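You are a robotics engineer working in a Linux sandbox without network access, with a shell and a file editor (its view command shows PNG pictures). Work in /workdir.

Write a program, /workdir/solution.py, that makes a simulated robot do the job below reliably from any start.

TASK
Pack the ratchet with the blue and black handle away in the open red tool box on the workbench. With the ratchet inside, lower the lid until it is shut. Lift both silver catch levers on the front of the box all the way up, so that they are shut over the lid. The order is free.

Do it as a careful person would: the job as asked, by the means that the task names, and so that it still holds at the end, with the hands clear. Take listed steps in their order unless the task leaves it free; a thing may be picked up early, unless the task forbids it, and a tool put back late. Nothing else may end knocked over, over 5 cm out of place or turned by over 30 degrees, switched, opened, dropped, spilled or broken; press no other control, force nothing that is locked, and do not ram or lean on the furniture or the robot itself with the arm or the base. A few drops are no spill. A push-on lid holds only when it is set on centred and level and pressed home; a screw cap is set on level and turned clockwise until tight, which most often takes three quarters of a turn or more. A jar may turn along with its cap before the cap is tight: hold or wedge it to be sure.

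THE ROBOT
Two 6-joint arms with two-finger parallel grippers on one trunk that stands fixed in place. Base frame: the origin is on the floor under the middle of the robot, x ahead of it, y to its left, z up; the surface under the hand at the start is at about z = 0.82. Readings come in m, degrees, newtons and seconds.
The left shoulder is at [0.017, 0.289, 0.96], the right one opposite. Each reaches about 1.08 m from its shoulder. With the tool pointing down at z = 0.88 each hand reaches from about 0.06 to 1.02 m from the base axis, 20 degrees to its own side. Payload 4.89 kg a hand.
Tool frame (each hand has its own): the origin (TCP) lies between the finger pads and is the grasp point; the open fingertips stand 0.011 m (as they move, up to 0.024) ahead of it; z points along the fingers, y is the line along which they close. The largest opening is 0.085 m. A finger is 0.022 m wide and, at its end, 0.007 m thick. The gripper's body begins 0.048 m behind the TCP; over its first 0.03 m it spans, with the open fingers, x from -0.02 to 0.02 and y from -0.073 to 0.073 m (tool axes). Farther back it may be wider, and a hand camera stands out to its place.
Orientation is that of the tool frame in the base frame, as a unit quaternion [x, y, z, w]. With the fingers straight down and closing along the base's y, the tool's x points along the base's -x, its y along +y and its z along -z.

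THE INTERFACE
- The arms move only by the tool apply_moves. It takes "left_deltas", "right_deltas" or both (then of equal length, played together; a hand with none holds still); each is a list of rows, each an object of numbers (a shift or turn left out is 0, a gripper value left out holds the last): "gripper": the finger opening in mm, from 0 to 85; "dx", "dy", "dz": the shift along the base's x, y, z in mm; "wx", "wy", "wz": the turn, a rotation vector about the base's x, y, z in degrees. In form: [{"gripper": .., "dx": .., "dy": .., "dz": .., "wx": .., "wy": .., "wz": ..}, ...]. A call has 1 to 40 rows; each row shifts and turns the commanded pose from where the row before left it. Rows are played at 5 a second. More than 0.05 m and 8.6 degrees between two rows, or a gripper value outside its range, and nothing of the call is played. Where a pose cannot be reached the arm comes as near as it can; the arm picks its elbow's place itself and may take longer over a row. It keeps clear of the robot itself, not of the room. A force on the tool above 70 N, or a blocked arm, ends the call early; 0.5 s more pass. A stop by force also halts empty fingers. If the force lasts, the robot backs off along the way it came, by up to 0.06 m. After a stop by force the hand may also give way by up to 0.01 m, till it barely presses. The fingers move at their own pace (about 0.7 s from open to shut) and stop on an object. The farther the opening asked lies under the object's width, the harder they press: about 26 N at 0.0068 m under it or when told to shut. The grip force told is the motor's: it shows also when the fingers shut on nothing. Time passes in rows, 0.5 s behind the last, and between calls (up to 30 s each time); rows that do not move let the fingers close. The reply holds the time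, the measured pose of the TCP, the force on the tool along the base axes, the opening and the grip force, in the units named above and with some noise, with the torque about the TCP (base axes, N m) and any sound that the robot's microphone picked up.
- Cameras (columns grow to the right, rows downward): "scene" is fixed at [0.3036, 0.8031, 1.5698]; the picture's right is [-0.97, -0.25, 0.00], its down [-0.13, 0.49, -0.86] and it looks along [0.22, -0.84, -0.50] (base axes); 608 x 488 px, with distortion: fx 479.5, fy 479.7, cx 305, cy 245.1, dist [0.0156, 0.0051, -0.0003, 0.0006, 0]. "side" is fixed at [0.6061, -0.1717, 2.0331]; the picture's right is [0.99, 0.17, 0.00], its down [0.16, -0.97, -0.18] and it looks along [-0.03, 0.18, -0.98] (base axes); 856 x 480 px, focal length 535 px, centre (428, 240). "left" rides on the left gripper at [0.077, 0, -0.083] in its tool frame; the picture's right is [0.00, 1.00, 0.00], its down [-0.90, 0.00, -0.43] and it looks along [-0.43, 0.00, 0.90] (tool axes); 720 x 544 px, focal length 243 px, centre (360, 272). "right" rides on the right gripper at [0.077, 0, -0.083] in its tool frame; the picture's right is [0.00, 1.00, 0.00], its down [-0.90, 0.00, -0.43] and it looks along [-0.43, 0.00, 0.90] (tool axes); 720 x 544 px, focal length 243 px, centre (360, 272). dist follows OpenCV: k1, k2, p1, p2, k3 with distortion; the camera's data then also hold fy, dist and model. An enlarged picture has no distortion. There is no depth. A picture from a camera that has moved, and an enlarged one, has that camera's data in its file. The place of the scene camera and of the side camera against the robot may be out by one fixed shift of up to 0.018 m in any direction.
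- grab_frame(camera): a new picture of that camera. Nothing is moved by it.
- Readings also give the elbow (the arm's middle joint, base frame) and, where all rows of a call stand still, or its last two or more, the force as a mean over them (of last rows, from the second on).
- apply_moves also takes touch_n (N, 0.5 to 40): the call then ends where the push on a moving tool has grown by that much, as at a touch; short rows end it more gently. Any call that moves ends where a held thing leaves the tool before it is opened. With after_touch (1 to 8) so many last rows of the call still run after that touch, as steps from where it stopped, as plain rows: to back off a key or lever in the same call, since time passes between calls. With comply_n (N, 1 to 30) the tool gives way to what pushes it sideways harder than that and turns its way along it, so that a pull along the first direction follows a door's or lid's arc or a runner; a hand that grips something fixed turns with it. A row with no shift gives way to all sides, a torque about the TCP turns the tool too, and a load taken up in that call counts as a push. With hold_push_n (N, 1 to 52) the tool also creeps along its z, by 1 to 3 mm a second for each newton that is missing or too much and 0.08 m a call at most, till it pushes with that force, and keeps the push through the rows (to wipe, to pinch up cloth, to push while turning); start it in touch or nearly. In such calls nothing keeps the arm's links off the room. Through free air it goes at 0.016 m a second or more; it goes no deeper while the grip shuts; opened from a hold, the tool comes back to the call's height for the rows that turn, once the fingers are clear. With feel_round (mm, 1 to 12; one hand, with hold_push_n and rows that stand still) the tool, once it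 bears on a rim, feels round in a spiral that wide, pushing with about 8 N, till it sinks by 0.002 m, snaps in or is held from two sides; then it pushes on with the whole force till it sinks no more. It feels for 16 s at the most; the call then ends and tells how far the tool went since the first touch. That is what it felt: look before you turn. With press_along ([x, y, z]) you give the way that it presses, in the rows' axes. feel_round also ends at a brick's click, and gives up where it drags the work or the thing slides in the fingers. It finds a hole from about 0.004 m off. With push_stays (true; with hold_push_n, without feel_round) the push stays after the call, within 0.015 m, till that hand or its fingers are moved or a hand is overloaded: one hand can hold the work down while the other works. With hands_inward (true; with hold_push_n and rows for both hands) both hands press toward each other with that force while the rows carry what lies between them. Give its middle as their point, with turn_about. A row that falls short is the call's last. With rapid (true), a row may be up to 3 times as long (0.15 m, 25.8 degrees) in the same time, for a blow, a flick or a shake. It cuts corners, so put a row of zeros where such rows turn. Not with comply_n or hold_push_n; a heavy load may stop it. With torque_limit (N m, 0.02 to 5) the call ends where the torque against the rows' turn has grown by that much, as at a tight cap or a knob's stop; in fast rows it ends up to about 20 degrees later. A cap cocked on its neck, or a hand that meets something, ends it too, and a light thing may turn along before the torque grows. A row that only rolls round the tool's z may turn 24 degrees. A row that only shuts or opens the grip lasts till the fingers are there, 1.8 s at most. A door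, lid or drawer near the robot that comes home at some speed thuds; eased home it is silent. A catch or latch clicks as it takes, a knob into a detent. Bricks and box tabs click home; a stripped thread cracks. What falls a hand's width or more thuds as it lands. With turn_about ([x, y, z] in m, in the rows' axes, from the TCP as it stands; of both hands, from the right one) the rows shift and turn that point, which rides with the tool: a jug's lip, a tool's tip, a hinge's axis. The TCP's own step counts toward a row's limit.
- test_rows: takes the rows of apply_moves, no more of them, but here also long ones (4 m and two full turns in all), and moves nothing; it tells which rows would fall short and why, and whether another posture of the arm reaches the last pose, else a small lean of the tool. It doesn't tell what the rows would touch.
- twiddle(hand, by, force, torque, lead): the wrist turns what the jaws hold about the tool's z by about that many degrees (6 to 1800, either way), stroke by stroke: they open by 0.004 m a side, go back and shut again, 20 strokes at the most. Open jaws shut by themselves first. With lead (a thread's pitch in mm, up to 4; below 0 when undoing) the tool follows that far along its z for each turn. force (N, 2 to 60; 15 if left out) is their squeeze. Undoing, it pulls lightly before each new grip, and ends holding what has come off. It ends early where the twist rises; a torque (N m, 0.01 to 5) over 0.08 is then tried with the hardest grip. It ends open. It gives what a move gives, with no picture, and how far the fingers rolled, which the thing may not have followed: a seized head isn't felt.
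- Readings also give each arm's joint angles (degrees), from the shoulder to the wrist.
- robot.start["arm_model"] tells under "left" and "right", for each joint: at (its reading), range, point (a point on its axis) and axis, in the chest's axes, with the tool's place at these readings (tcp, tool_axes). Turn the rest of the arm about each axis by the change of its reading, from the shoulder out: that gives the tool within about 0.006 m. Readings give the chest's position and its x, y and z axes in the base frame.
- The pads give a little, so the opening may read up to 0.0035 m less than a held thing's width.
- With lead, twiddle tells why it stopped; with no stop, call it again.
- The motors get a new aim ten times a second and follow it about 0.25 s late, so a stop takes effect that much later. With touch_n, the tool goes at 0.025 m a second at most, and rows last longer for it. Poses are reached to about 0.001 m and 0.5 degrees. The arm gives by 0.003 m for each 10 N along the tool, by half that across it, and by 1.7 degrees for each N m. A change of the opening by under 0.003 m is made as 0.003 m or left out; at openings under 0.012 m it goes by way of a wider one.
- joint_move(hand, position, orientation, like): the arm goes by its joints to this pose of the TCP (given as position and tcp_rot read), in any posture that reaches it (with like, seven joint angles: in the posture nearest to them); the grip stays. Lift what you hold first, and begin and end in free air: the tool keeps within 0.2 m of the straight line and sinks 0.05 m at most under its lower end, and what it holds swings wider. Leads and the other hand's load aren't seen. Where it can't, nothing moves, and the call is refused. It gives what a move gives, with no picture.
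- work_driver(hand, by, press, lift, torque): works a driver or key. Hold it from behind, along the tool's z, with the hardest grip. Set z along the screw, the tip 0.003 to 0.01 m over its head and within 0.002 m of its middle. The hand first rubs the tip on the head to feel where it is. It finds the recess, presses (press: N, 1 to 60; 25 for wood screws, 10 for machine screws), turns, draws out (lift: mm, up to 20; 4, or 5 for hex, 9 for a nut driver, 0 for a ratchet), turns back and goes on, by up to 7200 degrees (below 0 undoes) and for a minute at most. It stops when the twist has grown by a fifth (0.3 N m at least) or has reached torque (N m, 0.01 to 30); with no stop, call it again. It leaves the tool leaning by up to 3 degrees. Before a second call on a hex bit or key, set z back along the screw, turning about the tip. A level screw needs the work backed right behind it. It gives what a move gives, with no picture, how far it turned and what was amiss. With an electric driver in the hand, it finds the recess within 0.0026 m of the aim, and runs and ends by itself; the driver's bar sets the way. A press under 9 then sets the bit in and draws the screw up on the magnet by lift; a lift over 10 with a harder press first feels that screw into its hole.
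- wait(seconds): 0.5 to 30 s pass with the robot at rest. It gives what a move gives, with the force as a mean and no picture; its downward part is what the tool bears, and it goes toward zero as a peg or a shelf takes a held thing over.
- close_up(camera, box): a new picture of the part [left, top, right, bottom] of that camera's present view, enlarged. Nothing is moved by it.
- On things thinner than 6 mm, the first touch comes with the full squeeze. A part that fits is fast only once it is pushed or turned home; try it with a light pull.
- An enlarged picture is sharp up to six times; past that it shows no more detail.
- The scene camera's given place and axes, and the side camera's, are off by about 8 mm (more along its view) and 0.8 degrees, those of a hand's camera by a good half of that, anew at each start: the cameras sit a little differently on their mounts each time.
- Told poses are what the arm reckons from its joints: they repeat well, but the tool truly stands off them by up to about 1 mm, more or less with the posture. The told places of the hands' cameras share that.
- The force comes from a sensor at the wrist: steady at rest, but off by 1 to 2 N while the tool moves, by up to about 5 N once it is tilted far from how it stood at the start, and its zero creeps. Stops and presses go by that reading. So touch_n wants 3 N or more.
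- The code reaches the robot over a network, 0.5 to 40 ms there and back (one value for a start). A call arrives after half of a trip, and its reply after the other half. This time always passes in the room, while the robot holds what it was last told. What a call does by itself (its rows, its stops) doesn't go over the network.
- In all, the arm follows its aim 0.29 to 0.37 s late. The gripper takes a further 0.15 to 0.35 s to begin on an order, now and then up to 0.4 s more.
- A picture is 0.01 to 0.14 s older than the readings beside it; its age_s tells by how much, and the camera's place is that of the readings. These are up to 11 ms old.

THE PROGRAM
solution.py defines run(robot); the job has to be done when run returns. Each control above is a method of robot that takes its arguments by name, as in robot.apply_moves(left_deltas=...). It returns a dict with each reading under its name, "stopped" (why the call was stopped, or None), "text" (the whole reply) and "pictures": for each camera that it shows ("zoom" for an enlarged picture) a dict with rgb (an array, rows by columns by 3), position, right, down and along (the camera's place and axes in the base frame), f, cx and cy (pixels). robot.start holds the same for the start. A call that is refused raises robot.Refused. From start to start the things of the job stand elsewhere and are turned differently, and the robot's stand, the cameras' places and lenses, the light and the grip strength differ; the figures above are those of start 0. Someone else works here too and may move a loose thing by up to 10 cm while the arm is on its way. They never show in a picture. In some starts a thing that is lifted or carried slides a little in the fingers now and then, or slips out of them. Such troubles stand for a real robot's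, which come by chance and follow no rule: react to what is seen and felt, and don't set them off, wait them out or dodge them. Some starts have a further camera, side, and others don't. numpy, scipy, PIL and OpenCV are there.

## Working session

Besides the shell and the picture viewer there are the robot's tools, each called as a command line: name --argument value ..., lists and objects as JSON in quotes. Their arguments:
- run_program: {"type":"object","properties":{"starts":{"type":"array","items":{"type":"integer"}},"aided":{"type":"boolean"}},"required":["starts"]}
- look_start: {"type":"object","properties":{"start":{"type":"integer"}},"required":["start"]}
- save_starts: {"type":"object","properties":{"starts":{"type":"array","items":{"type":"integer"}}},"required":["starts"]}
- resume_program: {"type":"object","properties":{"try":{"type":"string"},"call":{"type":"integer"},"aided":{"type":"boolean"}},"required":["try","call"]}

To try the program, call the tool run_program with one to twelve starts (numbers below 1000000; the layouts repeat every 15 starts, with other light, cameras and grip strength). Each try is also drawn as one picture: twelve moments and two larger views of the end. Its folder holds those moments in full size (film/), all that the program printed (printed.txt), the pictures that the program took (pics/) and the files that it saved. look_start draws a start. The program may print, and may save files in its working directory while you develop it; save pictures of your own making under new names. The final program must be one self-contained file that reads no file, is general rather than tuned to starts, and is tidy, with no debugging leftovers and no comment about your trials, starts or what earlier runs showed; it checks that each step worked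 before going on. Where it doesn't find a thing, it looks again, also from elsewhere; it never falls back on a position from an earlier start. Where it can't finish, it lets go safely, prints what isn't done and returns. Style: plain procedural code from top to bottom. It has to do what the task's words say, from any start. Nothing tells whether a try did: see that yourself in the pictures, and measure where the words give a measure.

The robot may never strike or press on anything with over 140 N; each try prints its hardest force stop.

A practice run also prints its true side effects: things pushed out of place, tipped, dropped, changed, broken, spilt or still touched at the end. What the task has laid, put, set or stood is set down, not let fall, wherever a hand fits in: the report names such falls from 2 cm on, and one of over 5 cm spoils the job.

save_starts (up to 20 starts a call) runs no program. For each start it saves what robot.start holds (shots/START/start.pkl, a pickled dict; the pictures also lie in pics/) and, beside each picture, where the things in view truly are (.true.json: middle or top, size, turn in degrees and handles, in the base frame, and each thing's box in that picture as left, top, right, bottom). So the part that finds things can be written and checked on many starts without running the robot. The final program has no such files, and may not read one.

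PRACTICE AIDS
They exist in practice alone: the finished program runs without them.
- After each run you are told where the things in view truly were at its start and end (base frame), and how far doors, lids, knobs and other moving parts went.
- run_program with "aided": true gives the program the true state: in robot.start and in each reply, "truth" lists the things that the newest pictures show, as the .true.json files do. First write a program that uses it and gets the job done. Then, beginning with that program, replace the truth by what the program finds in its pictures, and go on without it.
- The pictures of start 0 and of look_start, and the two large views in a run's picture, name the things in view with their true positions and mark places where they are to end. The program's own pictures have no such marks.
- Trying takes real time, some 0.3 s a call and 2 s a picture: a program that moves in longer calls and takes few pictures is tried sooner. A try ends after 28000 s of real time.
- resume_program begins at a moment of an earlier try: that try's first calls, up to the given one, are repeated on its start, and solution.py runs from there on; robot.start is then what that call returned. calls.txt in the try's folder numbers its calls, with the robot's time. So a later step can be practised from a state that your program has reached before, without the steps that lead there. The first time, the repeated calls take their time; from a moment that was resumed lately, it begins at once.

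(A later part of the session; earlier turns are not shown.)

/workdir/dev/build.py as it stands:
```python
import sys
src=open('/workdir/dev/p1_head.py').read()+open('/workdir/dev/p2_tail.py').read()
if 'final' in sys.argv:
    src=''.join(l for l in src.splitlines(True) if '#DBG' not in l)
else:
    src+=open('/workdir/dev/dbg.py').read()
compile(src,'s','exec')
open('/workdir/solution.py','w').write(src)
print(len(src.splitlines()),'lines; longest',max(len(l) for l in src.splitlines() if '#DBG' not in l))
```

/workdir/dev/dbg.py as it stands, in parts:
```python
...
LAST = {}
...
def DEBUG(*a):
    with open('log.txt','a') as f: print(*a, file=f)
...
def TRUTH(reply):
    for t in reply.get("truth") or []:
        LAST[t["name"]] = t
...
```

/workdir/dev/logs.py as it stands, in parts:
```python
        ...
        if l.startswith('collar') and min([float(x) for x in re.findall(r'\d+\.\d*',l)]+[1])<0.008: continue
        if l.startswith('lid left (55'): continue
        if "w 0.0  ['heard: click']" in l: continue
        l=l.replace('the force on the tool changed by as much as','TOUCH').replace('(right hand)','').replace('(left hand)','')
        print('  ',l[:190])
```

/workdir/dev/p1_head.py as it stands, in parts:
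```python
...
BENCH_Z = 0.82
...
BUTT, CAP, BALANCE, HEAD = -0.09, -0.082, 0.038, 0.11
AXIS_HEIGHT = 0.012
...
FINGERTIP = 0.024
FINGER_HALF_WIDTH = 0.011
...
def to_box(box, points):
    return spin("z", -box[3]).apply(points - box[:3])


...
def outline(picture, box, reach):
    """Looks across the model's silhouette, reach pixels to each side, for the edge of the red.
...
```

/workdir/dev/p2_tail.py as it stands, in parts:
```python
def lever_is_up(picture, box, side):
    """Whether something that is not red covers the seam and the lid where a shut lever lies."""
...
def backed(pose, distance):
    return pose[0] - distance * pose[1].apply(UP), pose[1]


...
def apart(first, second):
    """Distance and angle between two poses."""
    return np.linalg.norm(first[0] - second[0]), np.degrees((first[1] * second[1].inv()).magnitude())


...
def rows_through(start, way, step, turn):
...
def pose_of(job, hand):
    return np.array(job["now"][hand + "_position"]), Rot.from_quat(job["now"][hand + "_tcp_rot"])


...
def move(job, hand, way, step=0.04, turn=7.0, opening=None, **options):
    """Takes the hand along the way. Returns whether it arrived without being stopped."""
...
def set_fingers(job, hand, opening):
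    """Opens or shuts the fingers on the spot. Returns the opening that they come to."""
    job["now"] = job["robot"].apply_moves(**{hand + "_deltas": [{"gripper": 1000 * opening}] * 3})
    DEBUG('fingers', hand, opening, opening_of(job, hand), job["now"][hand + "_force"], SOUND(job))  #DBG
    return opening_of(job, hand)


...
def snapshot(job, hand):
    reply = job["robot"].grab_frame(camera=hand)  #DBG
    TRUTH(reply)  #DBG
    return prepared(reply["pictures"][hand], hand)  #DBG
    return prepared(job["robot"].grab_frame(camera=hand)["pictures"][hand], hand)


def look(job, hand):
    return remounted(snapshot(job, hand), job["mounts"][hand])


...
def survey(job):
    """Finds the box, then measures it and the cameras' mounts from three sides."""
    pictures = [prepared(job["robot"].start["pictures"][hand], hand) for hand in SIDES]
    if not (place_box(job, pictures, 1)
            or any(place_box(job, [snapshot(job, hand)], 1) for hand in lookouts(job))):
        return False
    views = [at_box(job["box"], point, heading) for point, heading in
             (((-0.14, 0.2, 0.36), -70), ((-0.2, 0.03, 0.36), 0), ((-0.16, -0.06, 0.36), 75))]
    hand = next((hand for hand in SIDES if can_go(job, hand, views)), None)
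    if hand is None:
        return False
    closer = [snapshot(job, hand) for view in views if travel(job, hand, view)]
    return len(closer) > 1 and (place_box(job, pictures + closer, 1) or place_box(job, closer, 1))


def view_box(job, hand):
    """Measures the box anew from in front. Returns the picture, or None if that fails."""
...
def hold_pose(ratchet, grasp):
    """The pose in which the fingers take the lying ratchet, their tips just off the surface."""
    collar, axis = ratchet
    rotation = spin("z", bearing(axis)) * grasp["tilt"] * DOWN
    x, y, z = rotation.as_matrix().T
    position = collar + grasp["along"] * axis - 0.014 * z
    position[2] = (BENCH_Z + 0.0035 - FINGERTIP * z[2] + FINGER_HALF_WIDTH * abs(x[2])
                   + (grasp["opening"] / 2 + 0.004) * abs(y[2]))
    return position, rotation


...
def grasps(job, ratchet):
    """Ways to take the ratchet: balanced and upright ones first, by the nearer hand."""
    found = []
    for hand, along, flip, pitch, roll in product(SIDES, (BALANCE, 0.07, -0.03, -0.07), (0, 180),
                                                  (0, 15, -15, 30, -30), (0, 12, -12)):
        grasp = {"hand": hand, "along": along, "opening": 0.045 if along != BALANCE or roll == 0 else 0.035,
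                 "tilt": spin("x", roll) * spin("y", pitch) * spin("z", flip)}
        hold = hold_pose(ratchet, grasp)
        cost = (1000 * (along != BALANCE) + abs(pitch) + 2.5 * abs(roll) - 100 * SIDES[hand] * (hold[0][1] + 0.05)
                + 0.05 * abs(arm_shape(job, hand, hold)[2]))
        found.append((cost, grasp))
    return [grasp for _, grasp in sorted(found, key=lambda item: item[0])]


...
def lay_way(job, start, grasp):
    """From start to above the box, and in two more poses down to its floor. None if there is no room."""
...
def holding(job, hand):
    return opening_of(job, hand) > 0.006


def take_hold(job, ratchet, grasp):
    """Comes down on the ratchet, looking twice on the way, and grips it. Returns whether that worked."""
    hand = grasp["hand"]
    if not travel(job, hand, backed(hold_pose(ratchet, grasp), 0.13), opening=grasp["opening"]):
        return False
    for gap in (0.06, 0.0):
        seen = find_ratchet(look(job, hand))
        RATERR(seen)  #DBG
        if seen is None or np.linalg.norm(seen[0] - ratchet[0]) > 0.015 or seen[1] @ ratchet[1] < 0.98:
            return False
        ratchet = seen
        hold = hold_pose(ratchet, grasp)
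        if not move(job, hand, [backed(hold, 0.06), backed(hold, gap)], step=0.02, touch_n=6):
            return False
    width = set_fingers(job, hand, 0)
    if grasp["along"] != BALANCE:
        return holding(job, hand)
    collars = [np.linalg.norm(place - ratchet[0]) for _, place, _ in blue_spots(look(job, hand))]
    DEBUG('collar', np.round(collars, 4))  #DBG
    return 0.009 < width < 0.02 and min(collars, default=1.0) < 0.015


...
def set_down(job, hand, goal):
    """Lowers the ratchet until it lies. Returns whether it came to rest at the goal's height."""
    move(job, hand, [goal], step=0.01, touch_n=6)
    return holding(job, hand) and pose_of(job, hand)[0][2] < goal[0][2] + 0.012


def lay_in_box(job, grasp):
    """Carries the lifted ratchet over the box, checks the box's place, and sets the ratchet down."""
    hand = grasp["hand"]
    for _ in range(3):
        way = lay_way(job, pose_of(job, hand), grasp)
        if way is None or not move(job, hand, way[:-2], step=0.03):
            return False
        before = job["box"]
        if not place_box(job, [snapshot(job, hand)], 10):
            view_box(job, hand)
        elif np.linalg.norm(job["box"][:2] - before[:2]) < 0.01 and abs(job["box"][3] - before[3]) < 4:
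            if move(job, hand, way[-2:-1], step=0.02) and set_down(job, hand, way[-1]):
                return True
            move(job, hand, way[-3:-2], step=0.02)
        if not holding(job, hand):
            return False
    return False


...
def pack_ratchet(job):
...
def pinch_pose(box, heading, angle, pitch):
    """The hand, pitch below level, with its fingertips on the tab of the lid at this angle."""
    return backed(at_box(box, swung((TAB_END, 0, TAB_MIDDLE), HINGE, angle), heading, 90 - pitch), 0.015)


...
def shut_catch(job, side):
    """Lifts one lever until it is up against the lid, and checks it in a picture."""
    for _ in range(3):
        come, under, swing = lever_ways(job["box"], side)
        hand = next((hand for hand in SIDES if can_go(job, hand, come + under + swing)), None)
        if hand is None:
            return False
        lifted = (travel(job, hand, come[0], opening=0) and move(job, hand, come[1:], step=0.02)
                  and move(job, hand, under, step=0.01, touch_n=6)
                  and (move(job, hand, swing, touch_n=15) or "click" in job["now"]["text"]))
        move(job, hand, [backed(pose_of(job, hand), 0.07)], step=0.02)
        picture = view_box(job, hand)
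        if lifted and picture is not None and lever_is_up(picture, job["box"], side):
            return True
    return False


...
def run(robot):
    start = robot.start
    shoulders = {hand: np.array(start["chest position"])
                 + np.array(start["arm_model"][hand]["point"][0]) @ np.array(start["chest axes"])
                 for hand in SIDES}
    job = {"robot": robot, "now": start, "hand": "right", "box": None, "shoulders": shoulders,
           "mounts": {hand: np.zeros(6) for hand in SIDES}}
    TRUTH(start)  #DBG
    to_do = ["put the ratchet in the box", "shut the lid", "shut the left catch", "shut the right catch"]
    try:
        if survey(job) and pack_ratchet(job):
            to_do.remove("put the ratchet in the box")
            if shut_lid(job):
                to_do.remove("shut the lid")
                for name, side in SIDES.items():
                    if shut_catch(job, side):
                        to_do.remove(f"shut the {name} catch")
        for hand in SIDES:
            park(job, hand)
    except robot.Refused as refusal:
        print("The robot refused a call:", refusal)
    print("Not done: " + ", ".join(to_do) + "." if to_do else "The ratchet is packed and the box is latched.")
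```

View /workdir/runs/011_start7/film.png

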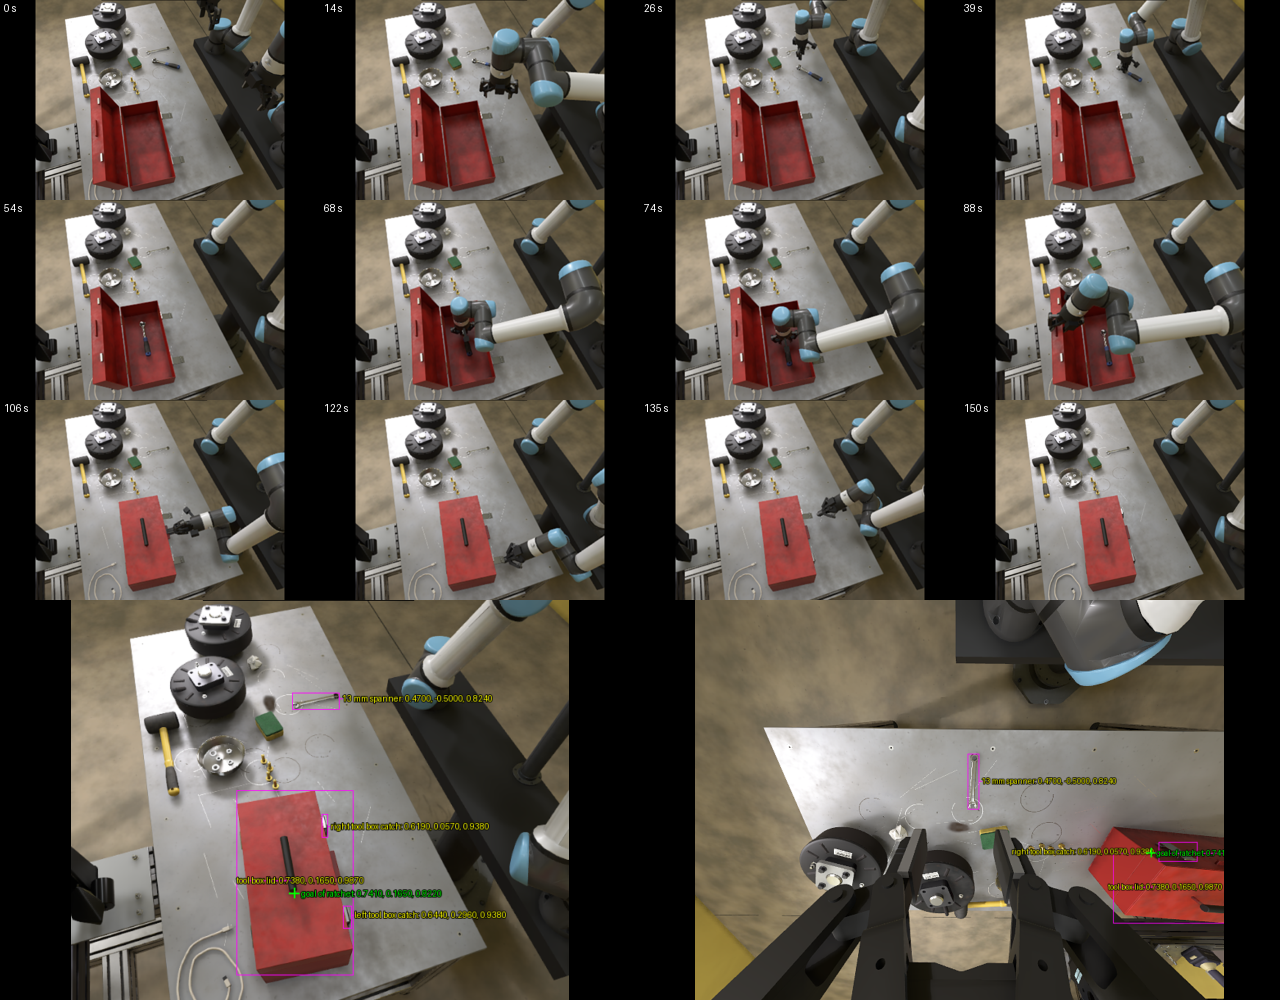

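```bash
cd /workdir && python3 - <<'EOF'
s=open('dev/p2_tail.py').read()
s=s.replace("""    position = collar + grasp["along"] * axis - 0.014 * z
    position[2] = (BENCH_Z + 0.0035 - FINGERTIP * z[2] + FINGER_HALF_WIDTH * abs(x[2])
                   + (grasp["opening"] / 2 + 0.004) * abs(y[2]))
    return position, rotation
""","""    corner = FINGER_HALF_WIDTH * abs(x[2]) + (grasp["opening"] / 2 + 0.004) * abs(y[2])
    depth = (0.0035 + corner - AXIS_HEIGHT) / z[2]
    return collar + grasp["along"] * axis + (depth - FINGERTIP) * z, rotation
""")
s=s.replace("""(0, 15, -15, 30, -30), (0, 12, -12)):
        grasp = {"hand": hand, "along": along, "opening": 0.045 if along != BALANCE or roll == 0 else 0.035,
""","""(0, 15, -15, 30, -30), (0, 12, -12, 24, -24)):
        grasp = {"hand": hand, "along": along, "opening": 0.045 if along != BALANCE or roll == 0 else 0.03,
""")
s=s.replace("""             (((-0.14, 0.2, 0.36), -70), ((-0.2, 0.03, 0.36), 0), ((-0.16, -0.06, 0.36), 75))]""","""             (((-0.16, -0.06, 0.36), 75), ((-0.14, 0.2, 0.36), -70), ((-0.24, 0.0, 0.36), 0))]""")
s=s.replace("heading, 90 - pitch), 0.015)","heading, 90 - pitch), 0.016)")
old=s[s.index("        before = job[\"box\"]\n"):s.index("        if not holding(job, hand):\n            return False\n    return False")]
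s=s.replace(old,"""        edges, seen = outline(look(job, hand), job["box"], 8)
        DEBUG('rim', len(edges), seen)  #DBG
        if len(edges) < 0.6 * seen:
            view_box(job, hand)
        elif move(job, hand, way[-2:-1], touch_n=6) and set_down(job, hand, way[-1]):
            return True
        else:
            move(job, hand, way[-3:-2], step=0.02)
""")
s=s.replace("""        way = lay_way(job, pose_of(job, hand), grasp)
""","""        way = lay_way(job, pose_of(job, hand), grasp)
        if DROP(job, hand, way): return False  #DBG
""")
s=s.replace("""        if not move(job, hand, [backed(hold, 0.06), backed(hold, gap)], step=0.02, touch_n=6):
            return False
""","""        move(job, hand, [backed(hold, 0.06), backed(hold, gap)], step=0.02, touch_n=6)
        if apart(pose_of(job, hand), backed(hold, gap))[0] > 0.004:
            return False
""")
s=s.replace("""        picture = view_box(job, hand)
        if lifted""","""        picture = view_box(job, hand)
        picture is not None and side == 1 and lever_is_up(picture, job["box"], -1)  #DBG
        if lifted""")
s=s.replace("""        if survey(job) and pack_ratchet(job):
""","""        if survey(job) and pack_ratchet(job):
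            if DROPS[1]: return print('packed')  #DBG
""")
open('dev/p2_tail.py','w').write(s)
s=open('dev/dbg.py').read()
s+='''
DROPS = [NDROPS, NDROPS > 0]
def DROP(job, hand, way):
    if DROPS[0] <= 0: return False
    DROPS[0] -= 1
    x = np.random.default_rng().uniform(*XRANGE)
    rows = rows_through(pose_of(job, hand), way[:-2], 0.03, 7)
    p = pose_of(job, hand)[0]
    k = len(rows) - 1
    for i, r in enumerate(rows):
        p = p + np.array([r['dx'], r['dy'], r['dz']]) / 1000
        if to_box(job['box'], p)[0] > x:
            k = i; break
    k = max(0, k - 1)
    rows[k]['gripper'] = 30
    job['now'] = job['robot'].apply_moves(**{hand + '_deltas': rows[:40]})
    job['now'] = job['robot'].wait(seconds=1)
    snapshot(job, hand)
    r = job['robot'].grab_frame(camera='scene'); TRUTH(r)
    t = LAST['ratchet']
    DEBUG('DROP at %.3f ->' % x, to_box(job['box'], np.array(t['centre'])).round(3), 'yaw', round(t['yaw'] - job['box'][3]), 'tilt', t['tilt'], t.get('foot_top_z'))
    set_fingers(job, hand, 0)
    return True
'''
open('dev/dbg.py','w').write(s)
s=open('dev/build.py').read()
s=s.replace("    src+=open('/workdir/dev/dbg.py').read()","    a=sys.argv[1:]+['0','-0.17','-0.07'][len(sys.argv)-1:]\n    src+=f'\\nNDROPS={a[0]}\\nXRANGE=({a[1]},{a[2]})\\n'+open('/workdir/dev/dbg.py').read()")
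open('dev/build.py','w').write(s)
s=open('dev/logs.py').read()
s=s.replace("        if l.startswith('lid left (55'): continue","        if l.startswith('lid left (55'): continue\n        if l.startswith('rim') and int(l.split()[1])>0.8*int(l.split()[2]): continue\n        if l.startswith('lever -1') and min(float(x) for x in re.findall(r'-?\\d+\\.\\d*',l))>0.3: continue")
open('dev/logs.py','w').write(s)
EOF
python3 dev/build.py 3 -0.19 -0.10
```

```text
894 lines; longest 231
```

run_program --starts '[101,102,103,104,105,106,107,108]' --aided true

```text
start 101: the program ran to its end; ended at 213 s after 143 calls; force stops 0; side effects: none; picture: runs/012_start101/film.png
truly, at the start (base frame, m): ratchet middle [0.444, -0.241, 0.836], turned -83.0 degrees; tool box top [0.68, 0.08, 0.822], turned 90.0 degrees; tool box lid middle [0.851, 0.08, 1.037], turned to 105.0 degrees (shut 0.0, open 105.0); left tool box catch middle [0.553, 0.2, 0.902], turned to 100.0 degrees (shut 0.0, open 100.0); right tool box catch middle [0.553, -0.04, 0.902], turned to 100.0 degrees (shut 0.0, open 100.0)
truly, at the end (base frame, m): ratchet middle [0.681, 0.082, 0.839], turned -87.0 degrees; tool box top [0.68, 0.08, 0.822], turned 90.0 degrees; tool box lid middle [0.851, 0.08, 1.037], turned to 105.0 degrees (shut 0.0, open 105.0); left tool box catch middle [0.553, 0.2, 0.902], turned to 100.0 degrees (shut 0.0, open 100.0); right tool box catch middle [0.553, -0.04, 0.902], turned to 100.0 degrees (shut 0.0, open 100.0); red tool box middle [0.68, 0.08, 0.885], turned 90.0 degrees; yellow flange bolt middle [0.6, -0.18, 0.84], turned -90.0 degrees; yellow flange bolt middle [0.612, -0.215, 0.84], turned -53.0 degrees; yellow flange bolt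 middle [0.6, -0.25, 0.84], turned -16.0 degrees; white cable middle [0.89, 0.31, 0.823]; yellow flange bolt middle [0.612, -0.285, 0.84], turned 21.0 degrees; nut middle [0.715, -0.305, 0.838], turned -80.0 degrees; washer middle [0.763, -0.302, 0.835], turned -90.0 degrees; 13 mm spanner middle [0.37, -0.5, 0.824], turned 0.0 degrees; nut middle [0.747, -0.33, 0.838], turned -20.0 degrees; steel parts dish middle [0.735, -0.33, 0.841], turned -85.0 degrees
truly, parts that move: tool box lid turns from 0 (shut) to 105 (open) degrees: 105 at the start, 105 to 105 on the way, 105 at the end; left tool box catch turns from 0 (shut) to 100 (open) degrees: 100 at the start, 100 to 100 on the way, 100 at the end; right tool box catch turns from 0 (shut) to 100 (open) degrees: 100 at the start, 100 to 100 on the way, 100 at the end
packed

start 102: the program ran to its end; ended at 221 s after 141 calls; force stops 0; side effects: ratchet was dropped, not set down; ratchet was let fall 13 cm into its place; picture: runs/012_start102/film.png
truly, at the start (base frame, m): ratchet middle [0.35, -0.123, 0.836], turned -85.0 degrees; tool box top [0.629, 0.102, 0.822], turned 95.0 degrees; tool box lid middle [0.799, 0.118, 1.037], turned to 105.0 degrees (shut 0.0, open 105.0); left tool box catch middle [0.491, 0.209, 0.902], turned to 100.0 degrees (shut 0.0, open 100.0); right tool box catch middle [0.513, -0.03, 0.902], turned to 100.0 degrees (shut 0.0, open 100.0)
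truly, at the end (base frame, m): ratchet middle [0.494, 0.028, 0.873], turned -83.0 degrees; tool box top [0.629, 0.102, 0.822], turned 95.0 degrees; tool box lid middle [0.799, 0.118, 1.037], turned to 105.0 degrees (shut 0.0, open 105.0); left tool box catch middle [0.491, 0.21, 0.902], turned to 100.0 degrees (shut 0.0, open 100.0); right tool box catch middle [0.513, -0.029, 0.902], turned to 100.0 degrees (shut 0.0, open 100.0); 13 mm spanner middle [0.37, -0.45, 0.824], turned 0.0 degrees
truly, parts that move: tool box lid turns from 0 (shut) to 105 (open) degrees: 105 at the start, 105 to 105 on the way, 105 at the end; left tool box catch turns from 0 (shut) to 100 (open) degrees: 100 at the start, 100 to 100 on the way, 100 at the end; right tool box catch turns from 0 (shut) to 100 (open) degrees: 100 at the start, 100 to 100 on the way, 100 at the end
Not done: put the ratchet in the box, shut the lid, shut the left catch, shut the right catch.

start 103: the program ran to its end; ended at 167 s after 96 calls; force stops 0; side effects: none; picture: runs/012_start103/film.png
truly, at the start (base frame, m): ratchet middle [0.405, -0.201, 0.836], turned -45.0 degrees; tool box top [0.73, 0.18, 0.822], turned 90.0 degrees; tool box lid middle [0.901, 0.18, 1.037], turned to 105.0 degrees (shut 0.0, open 105.0); left tool box catch middle [0.603, 0.3, 0.902], turned to 100.0 degrees (shut 0.0, open 100.0); right tool box catch middle [0.603, 0.06, 0.902], turned to 100.0 degrees (shut 0.0, open 100.0)
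truly, at the end (base frame, m): ratchet middle [0.731, 0.179, 0.839], turned -90.0 degrees; tool box top [0.73, 0.18, 0.822], turned 90.0 degrees; tool box lid middle [0.901, 0.18, 1.037], turned to 105.0 degrees (shut 0.0, open 105.0); left tool box catch middle [0.603, 0.3, 0.902], turned to 100.0 degrees (shut 0.0, open 100.0); right tool box catch middle [0.603, 0.06, 0.902], turned to 100.0 degrees (shut 0.0, open 100.0); red tool box middle [0.73, 0.18, 0.885], turned 90.0 degrees; yellow flange bolt middle [0.65, -0.08, 0.84], turned -90.0 degrees; yellow flange bolt middle [0.662, -0.115, 0.84], turned -53.0 degrees; yellow flange bolt middle [0.65, -0.15, 0.84], turned -16.0 degrees; white cable's coupler middle [0.897, 0.422, 0.824], turned -74.0 degrees; white cable middle [0.94, 0.41, 0.823]; yellow flange bolt middle [0.662, -0.185, 0.84], turned 21.0 degrees; nut middle [0.765, -0.205, 0.838], turned -80.0 degrees; washer middle [0.813, -0.202, 0.835], turned -90.0 degrees; nut middle [0.797, -0.23, 0.838], turned -20.0 degrees; steel parts dish middle [0.785, -0.23, 0.841], turned -85.0 degrees
truly, parts that move: tool box lid turns from 0 (shut) to 105 (open) degrees: 105 at the start, 105 to 105 on the way, 105 at the end; left tool box catch turns from 0 (shut) to 100 (open) degrees: 100 at the start, 100 to 100 on the way, 100 at the end; right tool box catch turns from 0 (shut) to 100 (open) degrees: 100 at the start, 100 to 100 on the way, 100 at the end
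packed

start 104: the program ran to its end; ended at 137 s after 85 calls; force stops 0; side effects: ratchet was dropped, not set down; ratchet was let fall 18 cm into its place; picture: runs/012_start104/film.png
truly, at the start (base frame, m): ratchet middle [0.456, 0.007, 0.836], turned -65.0 degrees; tool box top [0.68, 0.13, 0.822], turned 90.0 degrees; tool box lid middle [0.851, 0.13, 1.037], turned to 105.0 degrees (shut 0.0, open 105.0); left tool box catch middle [0.553, 0.25, 0.902], turned to 100.0 degrees (shut 0.0, open 100.0); right tool box catch middle [0.553, 0.01, 0.902], turned to 100.0 degrees (shut 0.0, open 100.0)
truly, at the end (base frame, m): ratchet middle [0.565, 0.142, 0.836], turned -91.0 degrees; tool box top [0.68, 0.131, 0.822], turned 90.0 degrees; tool box lid middle [0.851, 0.13, 1.037], turned to 105.0 degrees (shut 0.0, open 105.0); left tool box catch middle [0.553, 0.251, 0.902], turned to 100.0 degrees (shut 0.0, open 100.0); right tool box catch middle [0.552, 0.011, 0.902], turned to 100.0 degrees (shut 0.0, open 100.0); 13 mm spanner middle [0.37, -0.45, 0.824], turned 0.0 degrees
truly, parts that move: tool box lid turns from 0 (shut) to 105 (open) degrees: 105 at the start, 105 to 105 on the way, 105 at the end; left tool box catch turns from 0 (shut) to 100 (open) degrees: 100 at the start, 100 to 100 on the way, 100 at the end; right tool box catch turns from 0 (shut) to 100 (open) degrees: 100 at the start, 100 to 100 on the way, 100 at the end
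Not done: put the ratchet in the box, shut the lid, shut the left catch, shut the right catch.

start 105: the program ran to its end; ended at 154 s after 89 calls; force stops 0; side effects: ratchet was dropped, not set down; ratchet was let fall 18 cm into its place; picture: runs/012_start105/film.png
truly, at the start (base frame, m): ratchet middle [0.35, -0.161, 0.836], turned 106.0 degrees; tool box top [0.68, 0.08, 0.822], turned 90.0 degrees; tool box lid middle [0.851, 0.08, 1.037], turned to 105.0 degrees (shut 0.0, open 105.0); left tool box catch middle [0.553, 0.2, 0.902], turned to 100.0 degrees (shut 0.0, open 100.0); right tool box catch middle [0.553, -0.04, 0.902], turned to 100.0 degrees (shut 0.0, open 100.0)
truly, at the end (base frame, m): ratchet middle [0.532, 0.019, 0.836], turned 84.0 degrees; tool box top [0.68, 0.08, 0.822], turned 90.0 degrees; tool box lid middle [0.851, 0.08, 1.037], turned to 105.0 degrees (shut 0.0, open 105.0); left tool box catch middle [0.553, 0.2, 0.902], turned to 100.0 degrees (shut 0.0, open 100.0); right tool box catch middle [0.553, -0.04, 0.902], turned to 100.0 degrees (shut 0.0, open 100.0); 13 mm spanner middle [0.37, -0.5, 0.824], turned 0.0 degrees
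truly, parts that move: tool box lid turns from 0 (shut) to 105 (open) degrees: 105 at the start, 105 to 105 on the way, 105 at the end; left tool box catch turns from 0 (shut) to 100 (open) degrees: 100 at the start, 100 to 100 on the way, 100 at the end; right tool box catch turns from 0 (shut) to 100 (open) degrees: 100 at the start, 100 to 100 on the way, 100 at the end
Not done: put the ratchet in the box, shut the lid, shut the left catch, shut the right catch.

start 106: the program ran to its end; ended at 148 s after 88 calls; force stops 0; side effects: ratchet was dropped, not set down; ratchet was let fall 12 cm into its place; picture: runs/012_start106/film.png
truly, at the start (base frame, m): ratchet middle [0.355, 0.046, 0.836], turned -165.0 degrees; tool box top [0.73, 0.18, 0.822], turned 90.0 degrees; tool box lid middle [0.901, 0.18, 1.037], turned to 105.0 degrees (shut 0.0, open 105.0); left tool box catch middle [0.603, 0.3, 0.902], turned to 100.0 degrees (shut 0.0, open 100.0); right tool box catch middle [0.603, 0.06, 0.902], turned to 100.0 degrees (shut 0.0, open 100.0)
truly, at the end (base frame, m): ratchet middle [0.595, 0.179, 0.836], turned 79.0 degrees; tool box top [0.73, 0.18, 0.822], turned 90.0 degrees; tool box lid middle [0.901, 0.18, 1.037], turned to 105.0 degrees (shut 0.0, open 105.0); left tool box catch middle [0.603, 0.3, 0.902], turned to 100.0 degrees (shut 0.0, open 100.0); right tool box catch middle [0.603, 0.06, 0.902], turned to 100.0 degrees (shut 0.0, open 100.0)
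truly, parts that move: tool box lid turns from 0 (shut) to 105 (open) degrees: 105 at the start, 105 to 105 on the way, 105 at the end; left tool box catch turns from 0 (shut) to 100 (open) degrees: 100 at the start, 100 to 100 on the way, 100 at the end; right tool box catch turns from 0 (shut) to 100 (open) degrees: 100 at the start, 100 to 100 on the way, 100 at the end
Not done: put the ratchet in the box, shut the lid, shut the left catch, shut the right catch.

start 107: the program ran to its end; ended at 142 s after 89 calls; force stops 0; side effects: ratchet was dropped, not set down; ratchet was let fall 14 cm into its place; picture: runs/012_start107/film.png
truly, at the start (base frame, m): ratchet middle [0.334, -0.082, 0.836], turned 39.0 degrees; tool box top [0.73, 0.13, 0.822], turned 90.0 degrees; tool box lid middle [0.901, 0.13, 1.037], turned to 105.0 degrees (shut 0.0, open 105.0); left tool box catch middle [0.603, 0.25, 0.902], turned to 100.0 degrees (shut 0.0, open 100.0); right tool box catch middle [0.603, 0.01, 0.902], turned to 100.0 degrees (shut 0.0, open 100.0)
truly, at the end (base frame, m): ratchet middle [0.587, 0.094, 0.881], turned 97.0 degrees; tool box top [0.73, 0.13, 0.822], turned 90.0 degrees; tool box lid middle [0.901, 0.13, 1.037], turned to 105.0 degrees (shut 0.0, open 105.0); left tool box catch middle [0.603, 0.25, 0.902], turned to 100.0 degrees (shut 0.0, open 100.0); right tool box catch middle [0.603, 0.01, 0.902], turned to 100.0 degrees (shut 0.0, open 100.0); 13 mm spanner middle [0.42, -0.45, 0.824], turned 0.0 degrees
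truly, parts that move: tool box lid turns from 0 (shut) to 105 (open) degrees: 105 at the start, 105 to 105 on the way, 105 at the end; left tool box catch turns from 0 (shut) to 100 (open) degrees: 100 at the start, 100 to 100 on the way, 100 at the end; right tool box catch turns from 0 (shut) to 100 (open) degrees: 100 at the start, 100 to 100 on the way, 100 at the end
Not done: put the ratchet in the box, shut the lid, shut the left catch, shut the right catch.

start 108: the program ran to its end; ended at 157 s after 84 calls; force stops 0; side effects: ratchet was dropped, not set down; ratchet was let fall 18 cm into its place; picture: runs/012_start108/film.png
truly, at the start (base frame, m): ratchet middle [0.473, -0.105, 0.836], turned -128.0 degrees; tool box top [0.73, 0.08, 0.822], turned 90.0 degrees; tool box lid middle [0.901, 0.08, 1.037], turned to 105.0 degrees (shut 0.0, open 105.0); left tool box catch middle [0.603, 0.2, 0.902], turned to 100.0 degrees (shut 0.0, open 100.0); right tool box catch middle [0.603, -0.04, 0.902], turned to 100.0 degrees (shut 0.0, open 100.0)
truly, at the end (base frame, m): ratchet middle [0.57, 0.039, 0.836], turned -121.0 degrees; tool box top [0.73, 0.08, 0.822], turned 90.0 degrees; tool box lid middle [0.901, 0.08, 1.037], turned to 105.0 degrees (shut 0.0, open 105.0); left tool box catch middle [0.603, 0.2, 0.902], turned to 100.0 degrees (shut 0.0, open 100.0); right tool box catch middle [0.603, -0.04, 0.902], turned to 100.0 degrees (shut 0.0, open 100.0); 13 mm spanner middle [0.42, -0.5, 0.824], turned 0.0 degrees
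truly, parts that move: tool box lid turns from 0 (shut) to 105 (open) degrees: 105 at the start, 105 to 105 on the way, 105 at the end; left tool box catch turns from 0 (shut) to 100 (open) degrees: 100 at the start, 100 to 100 on the way, 100 at the end; right tool box catch turns from 0 (shut) to 100 (open) degrees: 100 at the start, 100 to 100 on the way, 100 at the end
Not done: put the ratchet in the box, shut the lid, shut the left catch, shut the right catch.
```

```bash
cd /workdir && python3 dev/logs.py 012 | cut -c1-150 | head -120
```

```text
== 012_start101
     box err mm [-9.2  3.3 -0.7] yaw 0.50 lid 104.0 [105.0, 100.0, 100.0]
   plan right 0.038 [-0.  0.  0.] True
   DROP at -0.111 -> [-0.223 -0.286  0.016] yaw -80 tilt 0 [0.82, 0.852]
   fingers right 0 0.0 [0.0, 0.4, -0.8] []
   plan right 0.038 [-0.  0.  0.] True
     moved right t 57.4 [0.4657, -0.2377, 0.9389] off 0.0961 0.1 F [-0.3, 0.3, -0.2] w 0.0 stopped in row 5 : the held thing left the tool; the comman
   plan right 0.038 [-0.  0.  0.] True
   DROP at -0.150 -> [-0.184 -0.161  0.016] yaw -48 tilt 0 [0.82, 0.852]
   fingers right 0 0.0 [-0.9, -0.7, -0.8] []
     ratchet [ 0.435 -0.018  0.832] err along -80.8 across -4.1 yaw -171.0 tilt 0 span 0.076 [0.02 0.09]
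   plan left 0.038 [ -0.   0. 180.] True
   plan left -0.07 [ -0. -15.   0.] False
     ratchet [ 0.497 -0.082  0.832] err along 8.0 across -1.0 yaw -0.3 tilt 0 span 0.086 [0.24 0.07]
   fingers left 0 0.0288 [0.0, 0.5, 0.1] []
     moved left t 113.6 [0.3676, 0.041, 0.8534] off 0.0039 0.1 F [1.4, -1.4, 0.4] w 0.0288 stopped in row 1 : TOUCH w []
   plan left 0.038 [ -0. -15.   0.] True
     moved left t 131.3 [0.4339, -0.0375, 0.9668] off 0.0682 0.2 F [0.1, 0.1, -1.0] w 0.0 stopped in row 7 : the held thing left the tool; the command
   plan left 0.038 [ -0. -15.   0.] True
   DROP at -0.124 -> [-0.236 -0.076  0.016] yaw -54 tilt 0 [0.82, 0.852]
   fingers left 0 0.0 [-0.2, -0.4, -0.8] []
   plan left 0.038 [ -0. -15.   0.] True
     moved left t 170.8 [0.4396, -0.018, 1.0345] off 0.0007 0.3 F [0.0, 0.0, -1.2] w 0.0 stopped in row 10 : the held thing left the tool; the command
     ratchet None ([0.391, 0.04, 0.836], -43.0, 0)
   plan left 0.038 [-0.  0.  0.] True
     moved left t 191.3 [0.6819, 0.0522, 1.0353] off 0.0004 0.2 F [0.5, 0.0, -0.2] w 0.0 stopped in row 12 : the held thing left the tool; the command
   plan left 0.038 [-0.  0.  0.] False
== 012_start102
     box err mm [-3.1  0.6 -1.6] yaw 0.27 lid 104.8 [105.0, 100.0, 100.0]
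   plan right 0.038 [ -0.   0. 180.] True
   DROP at -0.120 -> [-0.142 -0.06   0.053] yaw -88 tilt 150 [0.809, 0.937]
   fingers right 0 0.0 [-0.2, -0.6, 0.5] []
     ratchet None ([0.494, 0.028, 0.873], -83.0, 150)
     ratchet None ([0.494, 0.028, 0.873], -83.0, 150)
     ratchet None ([0.494, 0.028, 0.873], -83.0, 150)
     ratchet [0.497 0.032 0.832] err along 5.0 across 3.5 yaw 4.8 tilt 150 span 0.079 [0.3  0.08]
   plan left -0.07 [ 24. -15.   0.] False
     ratchet None ([0.494, 0.028, 0.873], -83.0, 150)
     ratchet None ([0.494, 0.028, 0.873], -83.0, 150)
     ratchet None ([0.494, 0.028, 0.873], -83.0, 150)
     ratchet None ([0.494, 0.028, 0.873], -83.0, 150)
     ratchet [0.497 0.033 0.832] err along 4.6 across 3.1 yaw 4.6 tilt 150 span 0.079 [0.31 0.08]
   plan left -0.07 [ 24. -15.   0.] False
     ratchet None ([0.494, 0.028, 0.873], -83.0, 150)
     ratchet None ([0.494, 0.028, 0.873], -83.0, 150)
     ratchet None ([0.494, 0.028, 0.873], -83.0, 150)
     ratchet None ([0.494, 0.028, 0.873], -83.0, 150)
     ratchet [0.497 0.033 0.832] err along 4.0 across 3.3 yaw 4.1 tilt 150 span 0.080 [0.29 0.08]
   plan left -0.07 [ 24. -15.   0.] False
     ratchet None ([0.494, 0.028, 0.873], -83.0, 150)
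     ratchet None ([0.494, 0.028, 0.873], -83.0, 150)
     ratchet None ([0.494, 0.028, 0.873], -83.0, 150)
     ratchet None ([0.494, 0.028, 0.873], -83.0, 150)
     ratchet [0.497 0.032 0.832] err along 5.2 across 3.2 yaw 4.6 tilt 150 span 0.079 [0.3  0.07]
   plan left -0.07 [ 24. -15.   0.] False
     ratchet None ([0.494, 0.028, 0.873], -83.0, 150)
     ratchet None ([0.494, 0.028, 0.873], -83.0, 150)
     ratchet None ([0.494, 0.028, 0.873], -83.0, 150)
     ratchet None ([0.494, 0.028, 0.873], -83.0, 150)
     ratchet [0.497 0.033 0.832] err along 4.1 across 3.5 yaw 4.5 tilt 150 span 0.080 [0.29 0.08]
   plan left -0.07 [ 24. -15.   0.] False
     ratchet None ([0.494, 0.028, 0.873], -83.0, 150)
     ratchet None ([0.494, 0.028, 0.873], -83.0, 150)
     ratchet None ([0.494, 0.028, 0.873], -83.0, 150)
     ratchet None ([0.494, 0.028, 0.873], -83.0, 150)
     ratchet [0.497 0.033 0.832] err along 4.6 across 3.4 yaw 4.9 tilt 150 span 0.080 [0.31 0.08]
   plan left -0.07 [ 24. -15.   0.] False
     ratchet None ([0.494, 0.028, 0.873], -83.0, 150)
     ratchet None ([0.494, 0.028, 0.873], -83.0, 150)
     ratchet None ([0.494, 0.028, 0.873], -83.0, 150)
     ratchet None ([0.494, 0.028, 0.873], -83.0, 150)
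     ratchet [0.496 0.034 0.832] err along 3.7 across 3.1 yaw 4.7 tilt 150 span 0.079 [0.29 0.08]
   plan left -0.07 [ 24. -15.   0.] False
     ratchet None ([0.494, 0.028, 0.873], -83.0, 150)
     ratchet None ([0.494, 0.028, 0.873], -83.0, 150)
     ratchet None ([0.494, 0.028, 0.873], -83.0, 150)
     ratchet None ([0.494, 0.028, 0.873], -83.0, 150)
     ratchet [0.496 0.033 0.832] err along 4.2 across 2.8 yaw 3.1 tilt 150 span 0.080 [0.28 0.08]
== 012_start103
     box err mm [-3.3  0.5  0.8] yaw 0.21 lid 104.9 [105.0, 100.0, 100.0]
   plan right 0.038 [-0.  0.  0.] True
   DROP at -0.131 -> [-0.179 -0.124  0.017] yaw -66 tilt 0 [0.82, 0.852]
   fingers right 0 0.0 [-0.2, -0.1, -0.6] []
   plan left -0.07 [-0.  0.  0.] False
   fingers left 0 0.0289 [-0.2, 1.2, 0.4] []
   plan left 0.038 [ -0. -15.   0.] True
   DROP at -0.174 -> [-0.356 -0.042  0.017] yaw -82 tilt 0 [0.82, 0.852]
   fingers left 0 0.0 [-0.1, 0.1, 0.6] []
     ratchet None ([0.375, 0.137, 0.836], -82.0, 0)
     ratchet None ([0.375, 0.137, 0.836], -82.0, 0)
   plan left 0.038 [-0.  0.  0.] True
   DROP at -0.130 -> [-0.273  0.059  0.017] yaw -108 tilt 0 [0.82, 0.852]
   fingers left 0 0.0 [-0.4, 0.6, 0.2] []
   plan left 0.038 [ -0.   0. 180.] True
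     moved left t 163.4 [0.7316, 0.1511, 0.8509] off 0.0029 0.3 F [0.4, 0.4, -1.2] w 0.016 stopped in row 6 : TOUCH w []
== 012_start104
     box err mm [-4.3  1.4  1.4] yaw -0.03 lid 104.7 [105.0, 100.0, 100.0]
   plan left -0.07 [-0.  0.  0.] False
   fingers left 0 0.0288 [0.3, 0.6, 0.8] []
   plan left 0.038 [-0.  0.  0.] True
   DROP at -0.126 -> [-0.247  0.088  0.017] yaw -142 tilt 0 [0.82, 0.852]
   fingers left 0 0.0 [-0.5, 1.0, 0.0] []
     ratchet None ([0.433, 0.217, 0.836], -142.0, 0)
     ratchet None ([0.433, 0.217, 0.836], -142.0, 0)
   plan left 0.038 [ -0.   0. 180.] True
   DROP at -0.165 -> [-0.162  0.029  0.017] yaw -122 tilt 91 [0.817, 0.854]
   fingers left 0 0.0 [-0.2, 0.5, -0.4] []
     ratchet None ([0.518, 0.158, 0.836], -122.0, 91)
     ratchet [0.524 0.182 0.832] err along -15.0 across -7.5 yaw -0.8 tilt 91 span 0.088 [0.24 0.07]
   plan left 0.038 [ -0.  15. 180.] True
     ratchet [0.522 0.174 0.832] err along -6.3 across -5.4 yaw -2.2 tilt 91 span 0.090 [0.26 0.1 ]
     ratchet [0.523 0.175 0.832] err along -8.2 across -4.7 yaw -2.5 tilt 91 span 0.097 [0.21 0.1 ]
   fingers left 0 0.0127 [0.9, -0.3, 1.0] []
   collar [0.0121 0.1187]
   DROP at -0.148 -> [-0.115  0.013  0.017] yaw -91 tilt 91 [0.817, 0.854]
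   fingers left 0 0.0 [-0.2, 1.3, 0.3] []
     ratchet None ([0.565, 0.142, 0.836], -91.0, 91)
     ratchet None ([0.565, 0.142, 0.836], -91.0, 91)
     ratchet [0.562 0.161 0.832] err along -10.1 across -3.7 yaw -2.1 tilt 91 span 0.085 [0.23 0.12]
== 012_start105
```

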